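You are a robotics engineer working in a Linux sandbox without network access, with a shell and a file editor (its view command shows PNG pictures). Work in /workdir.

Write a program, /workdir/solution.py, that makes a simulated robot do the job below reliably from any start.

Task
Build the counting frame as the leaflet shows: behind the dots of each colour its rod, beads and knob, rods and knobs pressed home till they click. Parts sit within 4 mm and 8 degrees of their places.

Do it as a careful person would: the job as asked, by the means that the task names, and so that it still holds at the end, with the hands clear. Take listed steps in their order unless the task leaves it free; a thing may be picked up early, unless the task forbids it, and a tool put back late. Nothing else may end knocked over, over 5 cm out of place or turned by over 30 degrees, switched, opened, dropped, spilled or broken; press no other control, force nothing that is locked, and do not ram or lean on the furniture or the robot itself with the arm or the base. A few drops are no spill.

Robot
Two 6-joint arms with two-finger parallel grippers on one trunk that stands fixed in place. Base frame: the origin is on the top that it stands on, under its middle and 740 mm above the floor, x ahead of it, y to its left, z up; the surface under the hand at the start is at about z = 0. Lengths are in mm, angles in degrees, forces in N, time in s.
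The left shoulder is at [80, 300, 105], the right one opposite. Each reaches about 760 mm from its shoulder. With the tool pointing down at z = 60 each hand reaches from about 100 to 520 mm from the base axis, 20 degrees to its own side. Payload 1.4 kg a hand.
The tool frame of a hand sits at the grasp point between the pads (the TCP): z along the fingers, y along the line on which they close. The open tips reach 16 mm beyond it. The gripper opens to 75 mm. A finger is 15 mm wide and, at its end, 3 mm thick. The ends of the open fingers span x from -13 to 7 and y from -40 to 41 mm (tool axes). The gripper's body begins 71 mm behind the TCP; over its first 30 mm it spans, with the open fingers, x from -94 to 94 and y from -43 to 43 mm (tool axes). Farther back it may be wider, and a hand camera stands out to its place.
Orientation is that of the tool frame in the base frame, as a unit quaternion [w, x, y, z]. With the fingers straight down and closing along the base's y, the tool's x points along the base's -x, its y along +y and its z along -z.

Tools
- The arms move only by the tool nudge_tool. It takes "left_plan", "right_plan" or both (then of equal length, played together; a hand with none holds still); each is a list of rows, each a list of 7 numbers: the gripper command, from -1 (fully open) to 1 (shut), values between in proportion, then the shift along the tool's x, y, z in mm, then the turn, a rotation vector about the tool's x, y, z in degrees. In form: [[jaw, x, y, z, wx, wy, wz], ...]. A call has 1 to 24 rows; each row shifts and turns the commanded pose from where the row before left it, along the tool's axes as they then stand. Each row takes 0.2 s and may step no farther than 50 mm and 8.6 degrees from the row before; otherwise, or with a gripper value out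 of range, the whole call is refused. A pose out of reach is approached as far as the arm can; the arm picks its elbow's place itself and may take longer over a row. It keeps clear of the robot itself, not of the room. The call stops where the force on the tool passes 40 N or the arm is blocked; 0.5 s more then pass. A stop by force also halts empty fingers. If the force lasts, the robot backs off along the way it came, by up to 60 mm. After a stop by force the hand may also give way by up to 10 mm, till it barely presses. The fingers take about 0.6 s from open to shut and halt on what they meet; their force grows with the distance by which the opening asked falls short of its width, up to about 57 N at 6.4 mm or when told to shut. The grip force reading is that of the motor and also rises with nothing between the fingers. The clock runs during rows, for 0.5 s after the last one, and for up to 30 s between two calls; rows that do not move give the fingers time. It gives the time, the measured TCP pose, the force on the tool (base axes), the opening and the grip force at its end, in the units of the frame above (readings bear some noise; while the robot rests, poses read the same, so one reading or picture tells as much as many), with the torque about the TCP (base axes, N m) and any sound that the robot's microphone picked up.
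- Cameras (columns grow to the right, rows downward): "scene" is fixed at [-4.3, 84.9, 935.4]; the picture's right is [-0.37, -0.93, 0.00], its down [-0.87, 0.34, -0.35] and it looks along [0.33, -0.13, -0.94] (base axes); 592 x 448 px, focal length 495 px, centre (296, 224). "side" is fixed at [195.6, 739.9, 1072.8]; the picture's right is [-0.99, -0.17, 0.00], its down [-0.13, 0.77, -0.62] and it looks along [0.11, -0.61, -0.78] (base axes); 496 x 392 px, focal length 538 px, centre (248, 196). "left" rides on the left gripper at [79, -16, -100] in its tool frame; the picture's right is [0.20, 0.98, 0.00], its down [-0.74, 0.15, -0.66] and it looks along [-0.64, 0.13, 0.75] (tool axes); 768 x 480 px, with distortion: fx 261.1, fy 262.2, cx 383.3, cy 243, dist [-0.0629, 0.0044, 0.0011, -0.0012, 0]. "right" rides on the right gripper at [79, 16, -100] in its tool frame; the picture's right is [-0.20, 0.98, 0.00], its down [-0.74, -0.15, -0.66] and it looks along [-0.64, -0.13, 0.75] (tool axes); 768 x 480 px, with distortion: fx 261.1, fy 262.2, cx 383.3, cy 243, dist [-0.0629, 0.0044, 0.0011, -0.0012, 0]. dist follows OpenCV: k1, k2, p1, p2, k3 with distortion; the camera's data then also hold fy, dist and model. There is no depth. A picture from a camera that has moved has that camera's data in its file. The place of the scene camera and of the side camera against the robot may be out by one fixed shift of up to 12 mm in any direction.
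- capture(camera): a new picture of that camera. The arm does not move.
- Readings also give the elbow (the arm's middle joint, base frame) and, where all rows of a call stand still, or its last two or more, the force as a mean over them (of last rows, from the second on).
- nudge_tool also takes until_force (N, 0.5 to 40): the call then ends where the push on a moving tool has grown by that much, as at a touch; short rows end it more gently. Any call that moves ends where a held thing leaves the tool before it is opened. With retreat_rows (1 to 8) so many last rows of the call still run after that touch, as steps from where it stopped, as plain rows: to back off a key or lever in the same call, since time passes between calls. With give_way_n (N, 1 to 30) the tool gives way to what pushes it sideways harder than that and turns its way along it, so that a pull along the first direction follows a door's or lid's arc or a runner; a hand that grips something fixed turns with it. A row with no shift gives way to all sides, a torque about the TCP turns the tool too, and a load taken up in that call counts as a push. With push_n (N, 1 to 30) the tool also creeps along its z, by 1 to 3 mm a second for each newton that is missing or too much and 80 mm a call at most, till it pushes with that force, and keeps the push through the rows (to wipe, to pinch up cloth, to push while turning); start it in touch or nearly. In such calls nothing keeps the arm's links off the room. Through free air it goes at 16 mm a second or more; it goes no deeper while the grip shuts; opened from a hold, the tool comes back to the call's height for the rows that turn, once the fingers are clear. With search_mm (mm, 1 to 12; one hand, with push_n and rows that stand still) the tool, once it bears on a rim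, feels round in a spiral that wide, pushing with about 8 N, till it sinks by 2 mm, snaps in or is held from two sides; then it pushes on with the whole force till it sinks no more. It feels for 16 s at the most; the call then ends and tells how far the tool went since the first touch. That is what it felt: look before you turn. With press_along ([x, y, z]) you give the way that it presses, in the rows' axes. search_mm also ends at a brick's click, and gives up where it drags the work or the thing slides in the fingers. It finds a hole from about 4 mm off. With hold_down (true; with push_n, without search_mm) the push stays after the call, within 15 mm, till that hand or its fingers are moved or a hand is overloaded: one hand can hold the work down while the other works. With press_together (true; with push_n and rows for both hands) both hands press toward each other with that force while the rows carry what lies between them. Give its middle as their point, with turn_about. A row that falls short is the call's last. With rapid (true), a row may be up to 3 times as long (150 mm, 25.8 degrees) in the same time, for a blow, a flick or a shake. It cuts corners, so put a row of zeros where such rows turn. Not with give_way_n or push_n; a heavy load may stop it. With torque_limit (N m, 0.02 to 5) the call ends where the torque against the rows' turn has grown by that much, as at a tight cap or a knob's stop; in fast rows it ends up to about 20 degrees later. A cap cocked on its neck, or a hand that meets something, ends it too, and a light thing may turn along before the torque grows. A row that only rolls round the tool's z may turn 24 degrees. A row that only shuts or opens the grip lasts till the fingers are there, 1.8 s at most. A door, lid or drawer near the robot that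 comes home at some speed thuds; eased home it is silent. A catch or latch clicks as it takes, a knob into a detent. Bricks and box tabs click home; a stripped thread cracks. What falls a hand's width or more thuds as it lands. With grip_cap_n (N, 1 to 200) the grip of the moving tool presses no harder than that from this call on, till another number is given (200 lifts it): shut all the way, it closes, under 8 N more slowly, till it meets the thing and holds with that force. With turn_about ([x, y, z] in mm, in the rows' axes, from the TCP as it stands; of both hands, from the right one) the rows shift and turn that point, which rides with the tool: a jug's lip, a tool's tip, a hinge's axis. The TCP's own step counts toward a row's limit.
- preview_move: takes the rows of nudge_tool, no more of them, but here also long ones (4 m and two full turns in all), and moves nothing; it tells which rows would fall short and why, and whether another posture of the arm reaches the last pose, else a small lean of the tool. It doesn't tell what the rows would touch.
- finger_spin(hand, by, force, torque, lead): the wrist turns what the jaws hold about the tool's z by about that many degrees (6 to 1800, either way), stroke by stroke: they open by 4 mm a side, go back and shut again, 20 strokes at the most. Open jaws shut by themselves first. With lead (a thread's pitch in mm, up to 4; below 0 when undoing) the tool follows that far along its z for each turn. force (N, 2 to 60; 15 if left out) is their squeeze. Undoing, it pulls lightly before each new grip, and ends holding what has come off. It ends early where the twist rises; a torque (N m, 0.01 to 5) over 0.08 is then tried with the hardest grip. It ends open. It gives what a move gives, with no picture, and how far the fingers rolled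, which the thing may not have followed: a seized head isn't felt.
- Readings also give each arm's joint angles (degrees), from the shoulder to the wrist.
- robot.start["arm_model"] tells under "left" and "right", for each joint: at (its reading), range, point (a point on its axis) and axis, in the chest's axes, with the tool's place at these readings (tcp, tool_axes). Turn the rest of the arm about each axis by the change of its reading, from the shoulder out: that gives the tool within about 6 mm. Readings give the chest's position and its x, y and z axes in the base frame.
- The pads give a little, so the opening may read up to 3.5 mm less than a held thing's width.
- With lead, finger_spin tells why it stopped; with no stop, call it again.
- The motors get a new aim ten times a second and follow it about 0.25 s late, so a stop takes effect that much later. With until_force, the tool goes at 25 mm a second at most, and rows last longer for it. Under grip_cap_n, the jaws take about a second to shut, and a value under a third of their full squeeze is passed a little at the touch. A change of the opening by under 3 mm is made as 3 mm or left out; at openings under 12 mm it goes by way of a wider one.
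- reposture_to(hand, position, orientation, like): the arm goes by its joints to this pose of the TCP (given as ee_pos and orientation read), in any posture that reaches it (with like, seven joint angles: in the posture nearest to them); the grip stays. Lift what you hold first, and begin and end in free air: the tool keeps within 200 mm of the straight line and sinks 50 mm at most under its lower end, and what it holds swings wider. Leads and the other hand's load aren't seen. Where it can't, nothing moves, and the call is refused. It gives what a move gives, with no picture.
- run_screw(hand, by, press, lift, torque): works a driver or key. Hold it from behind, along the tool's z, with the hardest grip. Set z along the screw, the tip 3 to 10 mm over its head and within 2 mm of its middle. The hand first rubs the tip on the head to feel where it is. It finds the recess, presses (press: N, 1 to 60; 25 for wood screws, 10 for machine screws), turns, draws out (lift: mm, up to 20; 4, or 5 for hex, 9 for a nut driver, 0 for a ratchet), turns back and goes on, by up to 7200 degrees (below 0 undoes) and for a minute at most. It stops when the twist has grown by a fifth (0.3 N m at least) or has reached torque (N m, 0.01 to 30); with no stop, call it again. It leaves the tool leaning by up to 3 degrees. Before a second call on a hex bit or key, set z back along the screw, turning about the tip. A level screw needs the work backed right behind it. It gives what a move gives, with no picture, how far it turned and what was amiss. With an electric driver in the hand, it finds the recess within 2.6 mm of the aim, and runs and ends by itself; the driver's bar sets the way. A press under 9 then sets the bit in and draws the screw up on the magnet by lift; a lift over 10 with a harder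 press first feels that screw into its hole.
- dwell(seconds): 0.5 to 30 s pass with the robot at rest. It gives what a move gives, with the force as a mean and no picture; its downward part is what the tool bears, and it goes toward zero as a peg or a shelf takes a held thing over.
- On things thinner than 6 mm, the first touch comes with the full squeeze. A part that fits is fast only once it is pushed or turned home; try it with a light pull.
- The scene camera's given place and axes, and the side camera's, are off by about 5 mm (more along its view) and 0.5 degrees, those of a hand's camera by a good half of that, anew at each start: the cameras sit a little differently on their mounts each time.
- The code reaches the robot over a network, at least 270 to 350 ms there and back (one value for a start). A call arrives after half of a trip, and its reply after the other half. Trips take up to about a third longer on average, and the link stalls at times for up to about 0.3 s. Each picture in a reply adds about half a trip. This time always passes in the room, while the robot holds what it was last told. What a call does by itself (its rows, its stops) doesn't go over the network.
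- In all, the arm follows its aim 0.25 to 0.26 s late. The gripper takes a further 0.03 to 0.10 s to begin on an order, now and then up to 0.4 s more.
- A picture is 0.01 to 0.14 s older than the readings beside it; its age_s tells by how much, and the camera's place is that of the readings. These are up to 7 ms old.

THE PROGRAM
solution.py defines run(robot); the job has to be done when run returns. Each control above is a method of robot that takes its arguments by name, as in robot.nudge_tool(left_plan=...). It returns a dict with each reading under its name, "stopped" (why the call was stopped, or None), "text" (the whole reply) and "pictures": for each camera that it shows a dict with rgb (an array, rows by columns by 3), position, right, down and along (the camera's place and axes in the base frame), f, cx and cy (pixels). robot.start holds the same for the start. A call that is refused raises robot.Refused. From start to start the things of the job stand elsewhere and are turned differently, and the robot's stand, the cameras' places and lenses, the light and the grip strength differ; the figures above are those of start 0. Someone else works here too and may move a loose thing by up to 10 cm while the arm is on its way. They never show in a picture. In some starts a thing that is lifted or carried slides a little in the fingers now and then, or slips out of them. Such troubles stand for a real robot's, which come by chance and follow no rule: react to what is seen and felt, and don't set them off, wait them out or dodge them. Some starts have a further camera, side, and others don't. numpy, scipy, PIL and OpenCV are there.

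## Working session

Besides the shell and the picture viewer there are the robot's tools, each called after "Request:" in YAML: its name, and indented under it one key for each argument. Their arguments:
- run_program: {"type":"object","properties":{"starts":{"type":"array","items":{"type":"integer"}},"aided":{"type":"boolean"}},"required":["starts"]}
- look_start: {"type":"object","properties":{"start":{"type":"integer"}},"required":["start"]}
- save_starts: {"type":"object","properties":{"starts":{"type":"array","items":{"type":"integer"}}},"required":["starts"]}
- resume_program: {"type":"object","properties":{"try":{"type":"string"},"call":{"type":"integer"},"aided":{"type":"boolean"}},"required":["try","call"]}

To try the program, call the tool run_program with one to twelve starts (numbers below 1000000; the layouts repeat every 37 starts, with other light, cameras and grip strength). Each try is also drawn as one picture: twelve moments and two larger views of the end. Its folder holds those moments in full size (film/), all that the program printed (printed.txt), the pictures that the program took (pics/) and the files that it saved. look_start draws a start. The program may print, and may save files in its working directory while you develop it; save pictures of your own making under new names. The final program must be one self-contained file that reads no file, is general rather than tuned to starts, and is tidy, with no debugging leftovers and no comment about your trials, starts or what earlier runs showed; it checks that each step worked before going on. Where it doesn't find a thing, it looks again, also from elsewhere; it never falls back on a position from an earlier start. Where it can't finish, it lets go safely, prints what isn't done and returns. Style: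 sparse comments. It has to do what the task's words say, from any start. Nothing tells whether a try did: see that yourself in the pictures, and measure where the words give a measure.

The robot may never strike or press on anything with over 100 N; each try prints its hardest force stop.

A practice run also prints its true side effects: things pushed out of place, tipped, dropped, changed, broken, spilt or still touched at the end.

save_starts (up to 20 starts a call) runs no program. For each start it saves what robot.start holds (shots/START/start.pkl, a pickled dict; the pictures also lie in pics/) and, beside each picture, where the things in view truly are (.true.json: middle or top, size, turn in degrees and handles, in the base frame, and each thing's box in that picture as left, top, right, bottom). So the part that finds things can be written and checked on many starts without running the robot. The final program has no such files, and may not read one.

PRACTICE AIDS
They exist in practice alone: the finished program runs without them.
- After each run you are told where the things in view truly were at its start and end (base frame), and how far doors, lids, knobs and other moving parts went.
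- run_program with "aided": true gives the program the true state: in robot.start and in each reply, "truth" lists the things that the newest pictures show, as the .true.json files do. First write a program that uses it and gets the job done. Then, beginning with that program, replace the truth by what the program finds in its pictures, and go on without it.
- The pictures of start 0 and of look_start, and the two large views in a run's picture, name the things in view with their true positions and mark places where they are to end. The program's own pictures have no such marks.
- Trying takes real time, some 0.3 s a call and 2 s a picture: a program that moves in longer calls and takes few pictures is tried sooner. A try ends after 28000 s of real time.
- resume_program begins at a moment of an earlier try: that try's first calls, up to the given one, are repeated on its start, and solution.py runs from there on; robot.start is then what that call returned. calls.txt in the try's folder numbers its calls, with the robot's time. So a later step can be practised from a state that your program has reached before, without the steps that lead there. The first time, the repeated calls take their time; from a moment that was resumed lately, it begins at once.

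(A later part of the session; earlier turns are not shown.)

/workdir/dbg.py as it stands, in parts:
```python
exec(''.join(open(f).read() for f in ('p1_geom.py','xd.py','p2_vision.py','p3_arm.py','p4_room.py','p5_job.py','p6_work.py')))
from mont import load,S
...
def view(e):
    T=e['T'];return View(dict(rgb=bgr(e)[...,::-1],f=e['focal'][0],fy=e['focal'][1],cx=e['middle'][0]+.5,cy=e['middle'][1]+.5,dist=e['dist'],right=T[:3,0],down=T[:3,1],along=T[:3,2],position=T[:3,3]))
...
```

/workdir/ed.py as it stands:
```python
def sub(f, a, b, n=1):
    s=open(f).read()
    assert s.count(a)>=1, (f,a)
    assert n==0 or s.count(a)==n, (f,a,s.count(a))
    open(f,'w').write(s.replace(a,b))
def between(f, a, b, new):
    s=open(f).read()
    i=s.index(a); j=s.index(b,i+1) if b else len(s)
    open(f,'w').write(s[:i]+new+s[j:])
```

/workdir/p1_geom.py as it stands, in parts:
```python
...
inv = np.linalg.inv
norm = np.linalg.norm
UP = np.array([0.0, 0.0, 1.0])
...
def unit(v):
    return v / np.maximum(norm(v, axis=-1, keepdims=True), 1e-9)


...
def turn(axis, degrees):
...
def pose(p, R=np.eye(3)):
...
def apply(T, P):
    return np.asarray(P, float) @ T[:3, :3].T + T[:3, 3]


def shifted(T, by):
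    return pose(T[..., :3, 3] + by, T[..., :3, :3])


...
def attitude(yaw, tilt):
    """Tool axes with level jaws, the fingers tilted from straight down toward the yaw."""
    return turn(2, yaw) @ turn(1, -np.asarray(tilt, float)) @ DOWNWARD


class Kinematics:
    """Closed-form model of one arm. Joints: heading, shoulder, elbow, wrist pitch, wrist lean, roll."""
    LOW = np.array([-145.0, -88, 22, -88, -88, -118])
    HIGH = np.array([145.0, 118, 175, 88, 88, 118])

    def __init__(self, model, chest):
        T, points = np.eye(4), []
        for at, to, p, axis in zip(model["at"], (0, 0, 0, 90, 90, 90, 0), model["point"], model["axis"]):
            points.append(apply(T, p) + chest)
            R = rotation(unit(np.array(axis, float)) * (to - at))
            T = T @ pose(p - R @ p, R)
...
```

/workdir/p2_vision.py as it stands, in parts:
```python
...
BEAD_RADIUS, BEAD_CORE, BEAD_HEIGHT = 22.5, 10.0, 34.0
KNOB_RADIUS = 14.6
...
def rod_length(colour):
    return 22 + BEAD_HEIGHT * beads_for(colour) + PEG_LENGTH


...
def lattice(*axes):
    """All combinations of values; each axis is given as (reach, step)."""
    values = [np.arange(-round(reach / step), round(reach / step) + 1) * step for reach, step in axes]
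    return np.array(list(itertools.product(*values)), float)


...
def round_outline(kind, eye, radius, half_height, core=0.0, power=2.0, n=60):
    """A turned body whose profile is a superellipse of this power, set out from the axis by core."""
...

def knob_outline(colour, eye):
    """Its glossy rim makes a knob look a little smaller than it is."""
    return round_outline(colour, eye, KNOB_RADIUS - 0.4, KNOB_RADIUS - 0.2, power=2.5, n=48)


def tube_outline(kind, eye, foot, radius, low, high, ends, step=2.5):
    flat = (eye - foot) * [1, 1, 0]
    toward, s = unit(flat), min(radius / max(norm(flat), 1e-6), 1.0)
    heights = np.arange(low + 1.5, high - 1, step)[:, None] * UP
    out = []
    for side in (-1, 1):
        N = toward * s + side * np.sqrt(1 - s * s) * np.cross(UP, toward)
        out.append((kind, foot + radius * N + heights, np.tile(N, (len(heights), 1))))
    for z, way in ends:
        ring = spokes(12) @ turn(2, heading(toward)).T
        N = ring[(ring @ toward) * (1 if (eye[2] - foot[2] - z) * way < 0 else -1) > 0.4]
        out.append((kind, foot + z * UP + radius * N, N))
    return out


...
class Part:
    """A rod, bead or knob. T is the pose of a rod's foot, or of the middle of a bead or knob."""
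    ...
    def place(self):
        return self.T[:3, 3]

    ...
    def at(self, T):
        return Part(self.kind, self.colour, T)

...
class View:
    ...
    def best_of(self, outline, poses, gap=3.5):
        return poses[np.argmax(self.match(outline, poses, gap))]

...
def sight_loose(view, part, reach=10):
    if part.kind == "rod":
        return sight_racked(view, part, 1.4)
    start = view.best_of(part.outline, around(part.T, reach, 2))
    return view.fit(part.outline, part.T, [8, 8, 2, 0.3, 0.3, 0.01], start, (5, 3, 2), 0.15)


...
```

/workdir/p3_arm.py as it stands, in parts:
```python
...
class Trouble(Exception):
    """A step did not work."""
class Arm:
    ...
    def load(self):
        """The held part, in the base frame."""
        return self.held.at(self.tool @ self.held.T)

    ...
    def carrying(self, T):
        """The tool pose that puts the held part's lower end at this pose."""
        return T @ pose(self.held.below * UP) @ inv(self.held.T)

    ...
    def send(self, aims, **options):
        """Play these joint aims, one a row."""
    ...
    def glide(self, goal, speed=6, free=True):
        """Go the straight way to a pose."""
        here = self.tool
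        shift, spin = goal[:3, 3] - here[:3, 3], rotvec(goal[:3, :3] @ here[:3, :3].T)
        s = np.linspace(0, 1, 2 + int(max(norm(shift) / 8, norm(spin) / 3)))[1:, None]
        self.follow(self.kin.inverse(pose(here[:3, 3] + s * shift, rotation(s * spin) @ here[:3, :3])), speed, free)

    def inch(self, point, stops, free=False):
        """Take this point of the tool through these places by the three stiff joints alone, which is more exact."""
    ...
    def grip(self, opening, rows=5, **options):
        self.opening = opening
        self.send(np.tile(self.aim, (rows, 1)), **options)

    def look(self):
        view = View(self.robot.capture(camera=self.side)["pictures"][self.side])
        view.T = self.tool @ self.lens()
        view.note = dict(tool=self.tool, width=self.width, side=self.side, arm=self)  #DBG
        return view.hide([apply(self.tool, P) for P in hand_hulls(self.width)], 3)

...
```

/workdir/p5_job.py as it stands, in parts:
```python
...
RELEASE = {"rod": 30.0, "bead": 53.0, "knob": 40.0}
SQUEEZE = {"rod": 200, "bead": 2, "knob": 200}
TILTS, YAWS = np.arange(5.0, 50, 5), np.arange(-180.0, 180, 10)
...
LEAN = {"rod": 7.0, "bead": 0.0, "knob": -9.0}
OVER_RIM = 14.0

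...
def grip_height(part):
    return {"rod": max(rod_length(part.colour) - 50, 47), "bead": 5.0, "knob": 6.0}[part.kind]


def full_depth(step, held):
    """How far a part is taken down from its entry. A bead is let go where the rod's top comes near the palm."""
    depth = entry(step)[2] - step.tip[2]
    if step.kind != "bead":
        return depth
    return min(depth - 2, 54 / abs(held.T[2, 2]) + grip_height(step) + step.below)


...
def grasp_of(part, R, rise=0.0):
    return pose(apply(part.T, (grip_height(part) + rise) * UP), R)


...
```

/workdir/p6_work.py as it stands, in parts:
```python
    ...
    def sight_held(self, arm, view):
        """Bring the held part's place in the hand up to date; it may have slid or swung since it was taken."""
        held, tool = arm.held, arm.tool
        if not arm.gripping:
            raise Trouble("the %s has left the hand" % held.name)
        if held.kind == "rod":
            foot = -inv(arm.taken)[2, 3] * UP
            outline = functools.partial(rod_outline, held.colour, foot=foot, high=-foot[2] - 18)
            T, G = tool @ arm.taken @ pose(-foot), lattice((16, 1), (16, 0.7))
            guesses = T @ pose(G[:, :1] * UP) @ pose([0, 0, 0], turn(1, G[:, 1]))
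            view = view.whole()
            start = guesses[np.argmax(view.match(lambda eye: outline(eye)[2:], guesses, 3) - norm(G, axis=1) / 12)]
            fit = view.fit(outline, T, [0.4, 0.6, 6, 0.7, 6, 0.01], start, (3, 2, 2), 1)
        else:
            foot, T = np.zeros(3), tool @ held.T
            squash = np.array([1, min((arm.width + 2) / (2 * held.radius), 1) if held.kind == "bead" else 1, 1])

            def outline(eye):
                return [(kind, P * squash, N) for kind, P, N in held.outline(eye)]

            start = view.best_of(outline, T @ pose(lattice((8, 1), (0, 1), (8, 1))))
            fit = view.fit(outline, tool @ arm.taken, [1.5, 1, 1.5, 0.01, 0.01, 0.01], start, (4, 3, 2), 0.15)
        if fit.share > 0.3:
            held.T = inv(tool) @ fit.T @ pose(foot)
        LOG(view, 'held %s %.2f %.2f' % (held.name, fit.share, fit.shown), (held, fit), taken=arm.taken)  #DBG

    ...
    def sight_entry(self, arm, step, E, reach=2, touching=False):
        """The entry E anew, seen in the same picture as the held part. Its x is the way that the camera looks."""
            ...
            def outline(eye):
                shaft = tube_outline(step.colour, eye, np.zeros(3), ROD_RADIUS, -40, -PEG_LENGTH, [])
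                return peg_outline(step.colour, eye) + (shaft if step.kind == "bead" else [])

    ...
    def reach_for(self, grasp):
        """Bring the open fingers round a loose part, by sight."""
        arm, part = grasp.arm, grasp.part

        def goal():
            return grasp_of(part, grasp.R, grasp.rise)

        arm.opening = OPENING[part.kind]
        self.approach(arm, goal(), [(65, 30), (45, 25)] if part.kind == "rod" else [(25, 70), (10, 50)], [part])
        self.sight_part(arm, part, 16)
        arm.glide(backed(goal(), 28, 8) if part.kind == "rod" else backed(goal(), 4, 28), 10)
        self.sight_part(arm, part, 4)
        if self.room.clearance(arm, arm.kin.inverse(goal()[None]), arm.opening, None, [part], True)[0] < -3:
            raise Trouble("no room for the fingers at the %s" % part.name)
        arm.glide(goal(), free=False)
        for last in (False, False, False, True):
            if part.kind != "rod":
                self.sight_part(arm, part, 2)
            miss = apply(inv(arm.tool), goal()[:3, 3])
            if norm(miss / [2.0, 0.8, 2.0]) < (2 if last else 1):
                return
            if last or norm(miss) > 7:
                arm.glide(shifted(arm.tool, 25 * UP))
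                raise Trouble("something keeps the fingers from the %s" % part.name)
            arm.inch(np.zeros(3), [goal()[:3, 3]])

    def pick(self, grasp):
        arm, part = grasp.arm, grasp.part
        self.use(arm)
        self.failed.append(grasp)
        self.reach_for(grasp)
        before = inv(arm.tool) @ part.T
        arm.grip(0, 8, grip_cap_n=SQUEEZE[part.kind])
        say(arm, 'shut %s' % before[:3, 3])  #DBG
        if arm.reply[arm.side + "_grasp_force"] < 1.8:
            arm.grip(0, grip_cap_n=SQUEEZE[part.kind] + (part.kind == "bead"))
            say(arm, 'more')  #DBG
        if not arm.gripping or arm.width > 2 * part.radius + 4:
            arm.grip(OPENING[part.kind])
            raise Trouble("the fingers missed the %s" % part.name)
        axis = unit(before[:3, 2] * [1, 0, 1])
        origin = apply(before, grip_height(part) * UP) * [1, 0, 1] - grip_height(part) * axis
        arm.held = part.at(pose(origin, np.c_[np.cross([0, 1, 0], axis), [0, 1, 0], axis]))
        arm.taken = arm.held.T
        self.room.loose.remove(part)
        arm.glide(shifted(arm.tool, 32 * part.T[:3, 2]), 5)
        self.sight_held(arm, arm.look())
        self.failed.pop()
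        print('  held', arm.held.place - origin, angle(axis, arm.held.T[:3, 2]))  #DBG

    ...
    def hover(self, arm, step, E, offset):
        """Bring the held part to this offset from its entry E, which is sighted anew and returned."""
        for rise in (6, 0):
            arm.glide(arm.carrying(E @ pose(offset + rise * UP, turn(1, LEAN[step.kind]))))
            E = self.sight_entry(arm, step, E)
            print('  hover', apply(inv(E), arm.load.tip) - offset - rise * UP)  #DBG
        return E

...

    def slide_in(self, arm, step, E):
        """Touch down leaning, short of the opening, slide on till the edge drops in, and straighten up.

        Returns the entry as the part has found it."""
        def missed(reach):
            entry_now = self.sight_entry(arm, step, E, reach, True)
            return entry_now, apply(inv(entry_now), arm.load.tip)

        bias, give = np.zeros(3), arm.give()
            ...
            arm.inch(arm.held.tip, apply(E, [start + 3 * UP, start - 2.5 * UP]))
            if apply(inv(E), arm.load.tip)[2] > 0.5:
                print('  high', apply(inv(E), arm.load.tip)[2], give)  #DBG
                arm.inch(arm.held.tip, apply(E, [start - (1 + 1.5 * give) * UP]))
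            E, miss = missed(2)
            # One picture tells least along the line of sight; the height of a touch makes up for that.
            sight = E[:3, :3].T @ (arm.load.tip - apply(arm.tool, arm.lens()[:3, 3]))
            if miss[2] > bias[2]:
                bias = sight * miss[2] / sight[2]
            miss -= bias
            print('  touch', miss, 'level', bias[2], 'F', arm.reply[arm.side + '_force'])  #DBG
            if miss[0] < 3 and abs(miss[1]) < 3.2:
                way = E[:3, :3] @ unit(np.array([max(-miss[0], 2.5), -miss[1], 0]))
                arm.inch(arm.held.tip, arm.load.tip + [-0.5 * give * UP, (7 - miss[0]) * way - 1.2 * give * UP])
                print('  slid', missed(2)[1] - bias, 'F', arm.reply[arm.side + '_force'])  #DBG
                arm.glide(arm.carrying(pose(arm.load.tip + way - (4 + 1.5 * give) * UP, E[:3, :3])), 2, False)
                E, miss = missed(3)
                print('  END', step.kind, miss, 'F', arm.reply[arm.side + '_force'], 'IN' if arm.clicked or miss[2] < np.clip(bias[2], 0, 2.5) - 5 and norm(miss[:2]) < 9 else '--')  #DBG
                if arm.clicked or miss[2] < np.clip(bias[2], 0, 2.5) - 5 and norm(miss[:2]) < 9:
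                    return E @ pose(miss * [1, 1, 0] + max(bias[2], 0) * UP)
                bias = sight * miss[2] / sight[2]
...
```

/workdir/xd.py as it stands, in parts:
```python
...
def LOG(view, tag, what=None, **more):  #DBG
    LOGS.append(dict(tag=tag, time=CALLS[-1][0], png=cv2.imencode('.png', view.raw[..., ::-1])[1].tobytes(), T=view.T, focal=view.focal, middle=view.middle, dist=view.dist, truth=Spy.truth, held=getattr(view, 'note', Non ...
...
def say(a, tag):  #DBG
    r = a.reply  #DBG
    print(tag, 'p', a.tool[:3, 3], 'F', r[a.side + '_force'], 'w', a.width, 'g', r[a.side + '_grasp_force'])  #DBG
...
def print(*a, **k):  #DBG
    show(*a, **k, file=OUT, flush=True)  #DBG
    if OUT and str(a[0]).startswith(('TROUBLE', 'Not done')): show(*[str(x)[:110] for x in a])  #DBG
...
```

```bash
cd /workdir && python3 - <<'E'
from ed import *
sub('p1_geom.py',"LOW = np.array([-145.0, -88, 22,","LOW = np.array([-145.0, -88, 37,")
f='p2_vision.py'
between(f,"def knob_outline","def tube_outline",'''def knob_outline(colour, eye):
    """Its glossy rim mirrors the ground, so a knob looks smaller than it is, the more so the darker its colour."""
    return round_outline(colour, eye, *[KNOB_RADIUS - (1.2 if colour == "blue" else 0.6)] * 2, power=2.5, n=48)


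def held_outline(part, width, eye):
    """A bead or knob between the fingers. The side toward the palm lies in deep shade, and a bead is squashed."""
    if part.kind == "knob":
        (_, P, N), = round_outline(part.colour, eye, KNOB_RADIUS - 0.2, KNOB_RADIUS - 0.2, power=2.5, n=72)
    else:
        (_, P, N), = part.outline(eye)
        P = P * [1, min((width + 2) / (2 * BEAD_RADIUS), 1), 1]
    shade = N[:, 0] > 0.3
    return [(part.colour, P[~shade], N[~shade]), ("dark", P[shade], N[shade])]


''')
sub(f,"start, (5, 3, 2), 0.15)",'start, (5, 3, 2), 0.15 if part.kind == "bead" else 0.5)')
f='p5_job.py'
sub(f,'"bead": 2, "knob": 200}','"bead": 1.5, "knob": 200}\n# Where the middle of a part is to lie in the hand, and how near the fingers must come to that (tool axes).\nIN_HAND = {"bead": np.array([-1, 0, 5]), "knob": np.array([-1.5, 0, 7])}\nLEEWAY = {"rod": [2.5, 0.9, 3], "bead": [3, 1.8, 2.5], "knob": [2, 1.1, 2]}')
sub(f,"OVER_RIM = 14.0","OVER_RIM = 13.0")
sub(f,'''    return {"rod": max(rod_length(part.colour) - 50, 47), "bead": 5.0, "knob": 6.0}[part.kind]''','''    return max(rod_length(part.colour) - 50, 47) if part.kind == "rod" else 0''')
sub(f,"54 / abs(held.T[2, 2]) + grip_height(step) + step.below)","(54 + held.place[2]) / abs(held.T[2, 2]) + step.below)")
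sub(f,"    return pose(apply(part.T, (grip_height(part) + rise) * UP), R)","    return pose(apply(part.T, grip_height(part) * UP) + rise * UP - R @ IN_HAND.get(part.kind, 0 * UP), R)")
f='p3_arm.py'
sub(f,"""        self.opening = opening
        self.send(np.tile(self.aim, (rows, 1)), **options)
""","""        self.opening = opening
        with contextlib.suppress(Trouble):
            return self.send(np.tile(self.aim, (rows, 1)), **options)
        self.send(np.tile(self.aim, (rows, 1)), **options)
""")
f='p6_work.py'
between(f,"            foot, T = np.zeros(3), tool @ held.T","        if fit.share > 0.3:","""            foot, outline = np.zeros(3), functools.partial(held_outline, held, arm.width)
            start = view.best_of(outline, tool @ held.T @ pose(lattice((8, 1), (0, 1), (8, 1))))
            fit = view.fit(outline, tool @ arm.taken, [3, 0.7, 3, 0.01, 0.01, 0.01], start, (4, 3, 2), 0.15)
""")
sub(f,"[0.4, 0.6, 6, 0.7, 6, 0.01]","[0.4, 0.6, 2.5, 0.7, 6, 0.01]")
between(f,"            miss = apply(inv(arm.tool), goal()[:3, 3])","    def pick(","""            miss = apply(inv(arm.tool), goal()[:3, 3])
            print('  miss', miss)  #DBG
            if norm(miss / LEEWAY[part.kind]) < (2 if last else 1):
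                return
            if last or norm(miss) > 12:
                arm.glide(shifted(arm.tool, 25 * UP))
                raise Trouble("something keeps the fingers from the %s" % part.name)
            arm.inch(np.zeros(3), [goal()[:3, 3]], True)

""")
sub(f,"for last in (False, False, False, True):","for last in (False, False, False, False, True):")
between(f,"""        if arm.reply[arm.side + "_grasp_force"] < 1.8:""","        if not arm.gripping or arm.width","")
between(f,"        for rise in (6, 0):","    def slide_in",'''        for rise in (6, 0, 0, 0):
            arm.glide(arm.carrying(E @ pose(offset + rise * UP, turn(1, LEAN[step.kind]))))
            E = self.sight_entry(arm, step, E)
            miss = apply(inv(E), arm.load.tip) - offset - rise * UP
            print('  hover', miss)  #DBG
            if not rise and norm(miss * [1, 1, 0.5]) < 2.2:
                break
        if norm(miss) > 6:
            raise Trouble("the %s cannot be held still over its place" % step.name)
        return E

    def thread(self, arm, step, E, depth):
        E = self.hover(arm, step, E, 6 * UP)
        for heights in ((4, -9), (-12,)):
            arm.inch(arm.held.tip, apply(E, np.outer(heights, UP)))
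            miss = apply(inv(self.sight_entry(arm, step, E, 3)), arm.load.tip)
            print('  thread', miss)  #DBG
            if miss[2] < -5 or norm(miss[:2]) > 5.5:
                break
        if miss[2] > -5 or norm(miss[:2]) > 5.5:
            raise Trouble("the %s does not go on its rod" % step.name)
        arm.glide(arm.carrying(E @ pose(-depth * UP)), 3, False)
        say(arm, '  down %s' % (apply(inv(E), arm.load.tip) + depth * UP))  #DBG
        LOG(arm.look(), 'down')  #DBG

    def caught(self, arm, E, level):
        """Whether the held part has sunk into its opening. A rod that has may have swung in the fingers."""
        held, miss = arm.held, apply(inv(E), arm.load.tip)
        if held.kind == "knob":
            return arm.clicked or miss[2] < level - 6.5 and norm(miss[:2]) < 4.5
        swung = pose([0, 0, 0], turn(1, np.degrees((miss[0] - np.clip(miss[0], -3.5, 3.5)) / norm(held.tip)))) @ held.T
        if arm.clicked or (inv(E) @ arm.tool @ swung)[2, 3] < level - 5 and abs(miss[1]) < 5:
            held.T = swung
            return True
        return False

''')
between(f,"                way = E[:3, :3] @ unit(","                bias = sight * miss[2] / sight[2]\n                miss -= bias\n            bias *=",'''                stops = np.array([[0, 0, -0.5], [0, 0, -0.7], [0, 0, -1.2]]) * give
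                stops[1:, :2] = [[max(miss[0], -1), 0], [7, 0]] - miss[:2]
                arm.inch(arm.held.tip, arm.load.tip + stops @ E[:3, :3].T)
                print('  slid', missed(2)[1] - bias, 'F', arm.reply[arm.side + '_force'])  #DBG
                arm.glide(arm.carrying(pose(arm.load.tip + E[:3, 0] - (4 + 1.5 * give) * UP, E[:3, :3])), 2, False)
                E, miss = missed(3)
                print('  END', step.kind, miss, 'F', arm.reply[arm.side + '_force'], end=' ')  #DBG
                if self.caught(arm, E, np.clip(bias[2], 0, 2.5)):
                    print('IN')  #DBG
                    return pose(arm.load.tip, E[:3, :3]) @ pose((max(bias[2], 0) - miss[2]) * UP)
                print('--')  #DBG
''')
E
sh mk.sh; sed -n '/def slide_in/,/def press(/p' p6_work.py; python3 - <<'E'
from dbg import *
p=Part('knob','red');T=grasp_of(p,attitude(0,20));h=p.at(inv(T));eye=apply(inv(h.T),[79,16,-100]);print(h.place,eye)
for k,P,N in held_outline(h,28,eye): print(k,len(P),P.mean(0))
E
```

```text
    def slide_in(self, arm, step, E):
        """Touch down leaning, short of the opening, slide on till the edge drops in, and straighten up.

        Returns the entry as the part has found it."""
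        def missed(reach):
            entry_now = self.sight_entry(arm, step, E, reach, True)
            return entry_now, apply(inv(entry_now), arm.load.tip)

        bias, give = np.zeros(3), arm.give()
        for _ in range(8):
            start = bias + [-3.5, 0, 0]
            E = self.hover(arm, step, E, start + 6 * UP)
            arm.inch(arm.held.tip, apply(E, [start + 3 * UP, start - 2.5 * UP]))
            if apply(inv(E), arm.load.tip)[2] > 0.5:
                print('  high', apply(inv(E), arm.load.tip)[2], give)  #DBG
                arm.inch(arm.held.tip, apply(E, [start - (1 + 1.5 * give) * UP]))
            E, miss = missed(2)
            # One picture tells least along the line of sight; the height of a touch makes up for that.
            sight = E[:3, :3].T @ (arm.load.tip - apply(arm.tool, arm.lens()[:3, 3]))
            if miss[2] > bias[2]:
                bias = sight * miss[2] / sight[2]
            miss -= bias
            print('  touch', miss, 'level', bias[2], 'F', arm.reply[arm.side + '_force'])  #DBG
            if miss[0] < 3 and abs(miss[1]) < 3.2:
                stops = np.array([[0, 0, -0.5], [0, 0, -0.7], [0, 0, -1.2]]) * give
                stops[1:, :2] = [[max(miss[0], -1), 0], [7, 0]] - miss[:2]
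                arm.inch(arm.held.tip, arm.load.tip + stops @ E[:3, :3].T)
                print('  slid', missed(2)[1] - bias, 'F', arm.reply[arm.side + '_force'])  #DBG
                arm.glide(arm.carrying(pose(arm.load.tip + E[:3, 0] - (4 + 1.5 * give) * UP, E[:3, :3])), 2, False)
                E, miss = missed(3)
                print('  END', step.kind, miss, 'F', arm.reply[arm.side + '_force'], end=' ')  #DBG
                if self.caught(arm, E, np.clip(bias[2], 0, 2.5)):
                    print('IN')  #DBG
                    return pose(arm.load.tip, E[:3, :3]) @ pose((max(bias[2], 0) - miss[2]) * UP)
                print('--')  #DBG
                bias = sight * miss[2] / sight[2]
                miss -= bias
            bias *= min(1, 6 / max(norm(bias), 1))
            arm.glide(shifted(arm.tool, (7 - miss[2]) * UP), 3)
        raise Trouble("the %s does not find its way in" % step.name)

    def press(self, arm, seat):
[-1.5  0.   7. ] [-112.24   16.     73.01]
red 54 [-3.9  -0.57 -2.86]
dark 18 [ 6.73  2.43 11.79]
```

```bash
cd /workdir && ls && wc -l p*.py xd.py solution.py && cat mk.sh && cat p1_geom.py xd.py
```

```text
ana.py
bak
cal.pkl
cal1.py
cal2.py
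dbg.py
e.py
e1.py
e2.py
ed.py
explib.py
fing.py
kin.py
kin0.py
mk.sh
mont.py
o0.txt
o1.txt
p1_geom.py
p2_vision.py
p3_arm.py
p4_room.py
p5_job.py
p6_work.py
pics
rect.py
runs
shots
solution.py
start0
t1.py
t10.py
t11.py
t12.py
t13.py
t14.py
t15.py
t16.py
t17.py
t18.py
t19.py
t2.py
t20.py
t21.py
t22.py
t23.py
t24.py
t25.py
t26.py
t27.py
t28.py
t3.py
t4.py
t5.py
t6.py
t7.py
t8.py
t9.py
tr.py
v
vis0.py
xd.py
xl.py
   165 p1_geom.py
   497 p2_vision.py
   245 p3_arm.py
   145 p4_room.py
   263 p5_job.py
   363 p6_work.py
    21 xd.py
  1699 solution.py
  3398 total
cd /workdir; cat p1_geom.py xd.py p2_vision.py p3_arm.py p4_room.py p5_job.py p6_work.py "$@" > solution.py; python3 -c "import solution"
import collections
import contextlib
import copy
import functools
import itertools

import cv2
import numpy as np
from scipy.optimize import least_squares
from scipy.sparse.csgraph import dijkstra
from scipy.spatial.distance import cdist
from scipy.spatial.transform import Rotation

inv = np.linalg.inv
norm = np.linalg.norm
UP = np.array([0.0, 0.0, 1.0])
DOWNWARD = np.diag([-1.0, 1.0, -1.0])


# ---------------------------------------------------------------- geometry

def unit(v):
    return v / np.maximum(norm(v, axis=-1, keepdims=True), 1e-9)


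def ramp(x, a, b):
    return np.clip((x - a) / (b - a), 0, 1)


def turn(axis, degrees):
    a = np.radians(degrees)
    R = np.zeros(np.shape(a) + (3, 3))
    i, j = (axis + 1) % 3, (axis + 2) % 3
    R[..., axis, axis] = 1
    R[..., i, i] = R[..., j, j] = np.cos(a)
    R[..., j, i] = np.sin(a)
    R[..., i, j] = -np.sin(a)
    return R


def rotation(vector):
    return Rotation.from_rotvec(vector, degrees=True).as_matrix()


def rotvec(R):
    return Rotation.from_matrix(R).as_rotvec(degrees=True)


def pose(p, R=np.eye(3)):
    p = np.asarray(p, float)
    T = np.zeros(np.broadcast_shapes(p.shape[:-1], R.shape[:-2]) + (4, 4))
    T[..., :3, :3] = R
    T[..., :3, 3] = p
    T[..., 3, 3] = 1
    return T


def twist(T):
    return np.r_[T[:3, 3], rotvec(T[:3, :3])]


def apply(T, P):
    return np.asarray(P, float) @ T[:3, :3].T + T[:3, 3]


def shifted(T, by):
    return pose(T[..., :3, 3] + by, T[..., :3, :3])


def align(a, b):
    """The smallest rotation that takes direction a to direction b."""
    c = np.cross(a, b)
    return rotation(unit(c) * np.degrees(np.arctan2(norm(c), a @ b)))


def angle(a, b):
    return np.degrees(np.arctan2(norm(np.cross(a, b)), a @ b))


def heading(v):
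    return np.degrees(np.arctan2(v[..., 1], v[..., 0]))


def box_gap(out):
    """Signed distance to a box, from how far a point lies beyond its faces."""
    return norm(np.maximum(out, 0), axis=-1) + np.minimum(out.max(-1), 0)


def attitude(yaw, tilt):
    """Tool axes with level jaws, the fingers tilted from straight down toward the yaw."""
    return turn(2, yaw) @ turn(1, -np.asarray(tilt, float)) @ DOWNWARD


class Kinematics:
    """Closed-form model of one arm. Joints: heading, shoulder, elbow, wrist pitch, wrist lean, roll."""
    LOW = np.array([-145.0, -88, 37, -88, -88, -118])
    HIGH = np.array([145.0, 118, 175, 88, 88, 118])

    def __init__(self, model, chest):
        T, points = np.eye(4), []
        for at, to, p, axis in zip(model["at"], (0, 0, 0, 90, 90, 90, 0), model["point"], model["axis"]):
            points.append(apply(T, p) + chest)
            R = rotation(unit(np.array(axis, float)) * (to - at))
            T = T @ pose(p - R @ p, R)
        foot, shoulder, _, elbow, wrist, lean, roll = points
        self.shoulder = shoulder - [foot[0], shoulder[1], 0]
        self.foot = foot * [1, 1, 0]
        centre = np.array([roll[0], foot[1], lean[2]])
        self.links = np.array([elbow - shoulder, wrist - elbow, centre - wrist]) * [1, 0, 1]
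        self.centre = DOWNWARD @ (centre - apply(T, model["tcp"]) - chest) * [1, 0, 1]

    def chain(self, q):
        """Tool pose, the places of shoulder, elbow, wrist and wrist centre, and the wrist's axes."""
        q = np.asarray(q, float)
        Z = turn(2, q[..., 0])
        points = [self.foot + Z @ self.shoulder]
        for link, pitch in zip(self.links, np.moveaxis(np.cumsum(q[..., 1:4], -1) - [0, 90, 180], -1, 0)):
            wrist = Z @ turn(1, pitch)
            points.append(points[-1] + wrist @ link)
        R = wrist @ turn(0, q[..., 4]) @ turn(2, q[..., 5]) @ DOWNWARD
        return pose(points[-1] - R @ self.centre, R), np.stack(points, -2), wrist

    def forward(self, q):
        return self.chain(q)[0]

    def inverse(self, T):
        """Joints for a tool pose; nan where the arm is too short."""
        R = T[..., :3, :3]
        centre = T[..., :3, 3] + R @ self.centre - self.foot
        yaw = heading(centre)
        back = turn(2, -yaw)
        M = back @ R @ DOWNWARD
        pitch = np.degrees(np.arctan2(M[..., 0, 2], M[..., 2, 2]))
        lean = np.degrees(np.arcsin(np.clip(-M[..., 1, 2], -1, 1)))
        roll = np.degrees(np.arctan2(M[..., 1, 0], M[..., 1, 1]))
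        w = (back @ centre[..., None])[..., 0] - turn(1, pitch) @ self.links[2] - self.shoulder
        a, b = norm(self.links[:2], axis=1)
        d = np.hypot(w[..., 0], w[..., 2])
        with np.errstate(invalid="ignore", divide="ignore"):
            upper = np.arctan2(w[..., 0], w[..., 2]) - np.arccos((a * a + d * d - b * b) / (2 * a * d))
            fore = upper + np.arccos((d * d - a * a - b * b) / (2 * a * b))
        rest = np.degrees(np.arctan2(self.links[:2, 0], self.links[:2, 2]))
        q2, q23 = np.degrees(upper) - rest[0], np.degrees(fore) - rest[1] + 90
        return np.stack([yaw, q2, q23 - q2, pitch + 180 - q23, lean, roll], -1)

    def room(self, q):
        """Degrees to the nearest joint limit, or to where the wrist would pass over the arm's foot."""
        ahead = self.chain(q * [0, 1, 1, 1, 1, 1])[1][..., 3:, 0] - self.foot[0]
        return np.nan_to_num(np.concatenate([q - self.LOW, self.HIGH - q, (ahead - 45) / 3], -1), nan=-99).min(-1)

    def loads(self, q):
        """Gravity's torque on each joint (N m)."""
        T, P, wrist = self.chain(q)
        middles = np.concatenate([(P[..., :3, :] + P[..., 1:, :]) / 2, (T @ [-42, 0, -120, 1])[..., None, :3]], -2)
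        weights = np.array([1.5, 1.0, 0.45, 0.9])[:, None] * UP * -0.0098
        out = np.zeros(np.shape(q))
        for j in range(4):
            moment = np.cross(middles[..., j:, :] - P[..., j, None, :], weights[j:]).sum(-2)
            out[..., j + 1] = (moment * wrist[..., int(j < 3)]).sum(-1)
        return out

    def jacobian(self, q, point):
        """Millimetres per degree of each joint, of a point given in the tool's frame."""
        q = q[..., None, :]
        return (self.forward(q + 0.01 * np.eye(6)) - self.forward(q))[..., :3, :] @ np.r_[point, 1] * 100
import pickle  #DBG
np.set_printoptions(precision=1, suppress=True, linewidth=200)  #DBG
LOGS, CALLS = [], []  #DBG
def LOG(view, tag, what=None, **more):  #DBG
    LOGS.append(dict(tag=tag, time=CALLS[-1][0], png=cv2.imencode('.png', view.raw[..., ::-1])[1].tobytes(), T=view.T, focal=view.focal, middle=view.middle, dist=view.dist, truth=Spy.truth, held=getattr(view, 'note', None) and view.note['arm'].held and view.note['arm'].held.T, tool=getattr(view, 'note', {}).get('tool'), width=getattr(view, 'note', {}).get('width'), more=more, what=what and (what[0].kind, what[0].colour, what[1].T)))  #DBG
def extra(r):  #DBG
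    return [l for l in r.get('text', '').split('\n') if l and not l.startswith(('stops so far', 'head pan', 'left_', 'right_', 'chest', 'time_s', 'left joints', 'right joints'))]  #DBG
def say(a, tag):  #DBG
    r = a.reply  #DBG
    print(tag, 'p', a.tool[:3, 3], 'F', r[a.side + '_force'], 'w', a.width, 'g', r[a.side + '_grasp_force'])  #DBG
OUT = open('debug.txt', 'a') if __name__ not in ('solution', '__main__', 'dbg') else None  #DBG
show = print  #DBG
def print(*a, **k):  #DBG
    show(*a, **k, file=OUT, flush=True)  #DBG
    if OUT and str(a[0]).startswith(('TROUBLE', 'Not done')): show(*[str(x)[:110] for x in a])  #DBG
class Spy:  #DBG
    truth = None  #DBG
    def __init__(self, robot): self.r = robot  #DBG
    def __getattr__(self, k): return getattr(self.r, k)  #DBG
    def capture(self, **k):  #DBG
        r = self.r.capture(**k); Spy.truth = r.get('truth'); return r  #DBG
```

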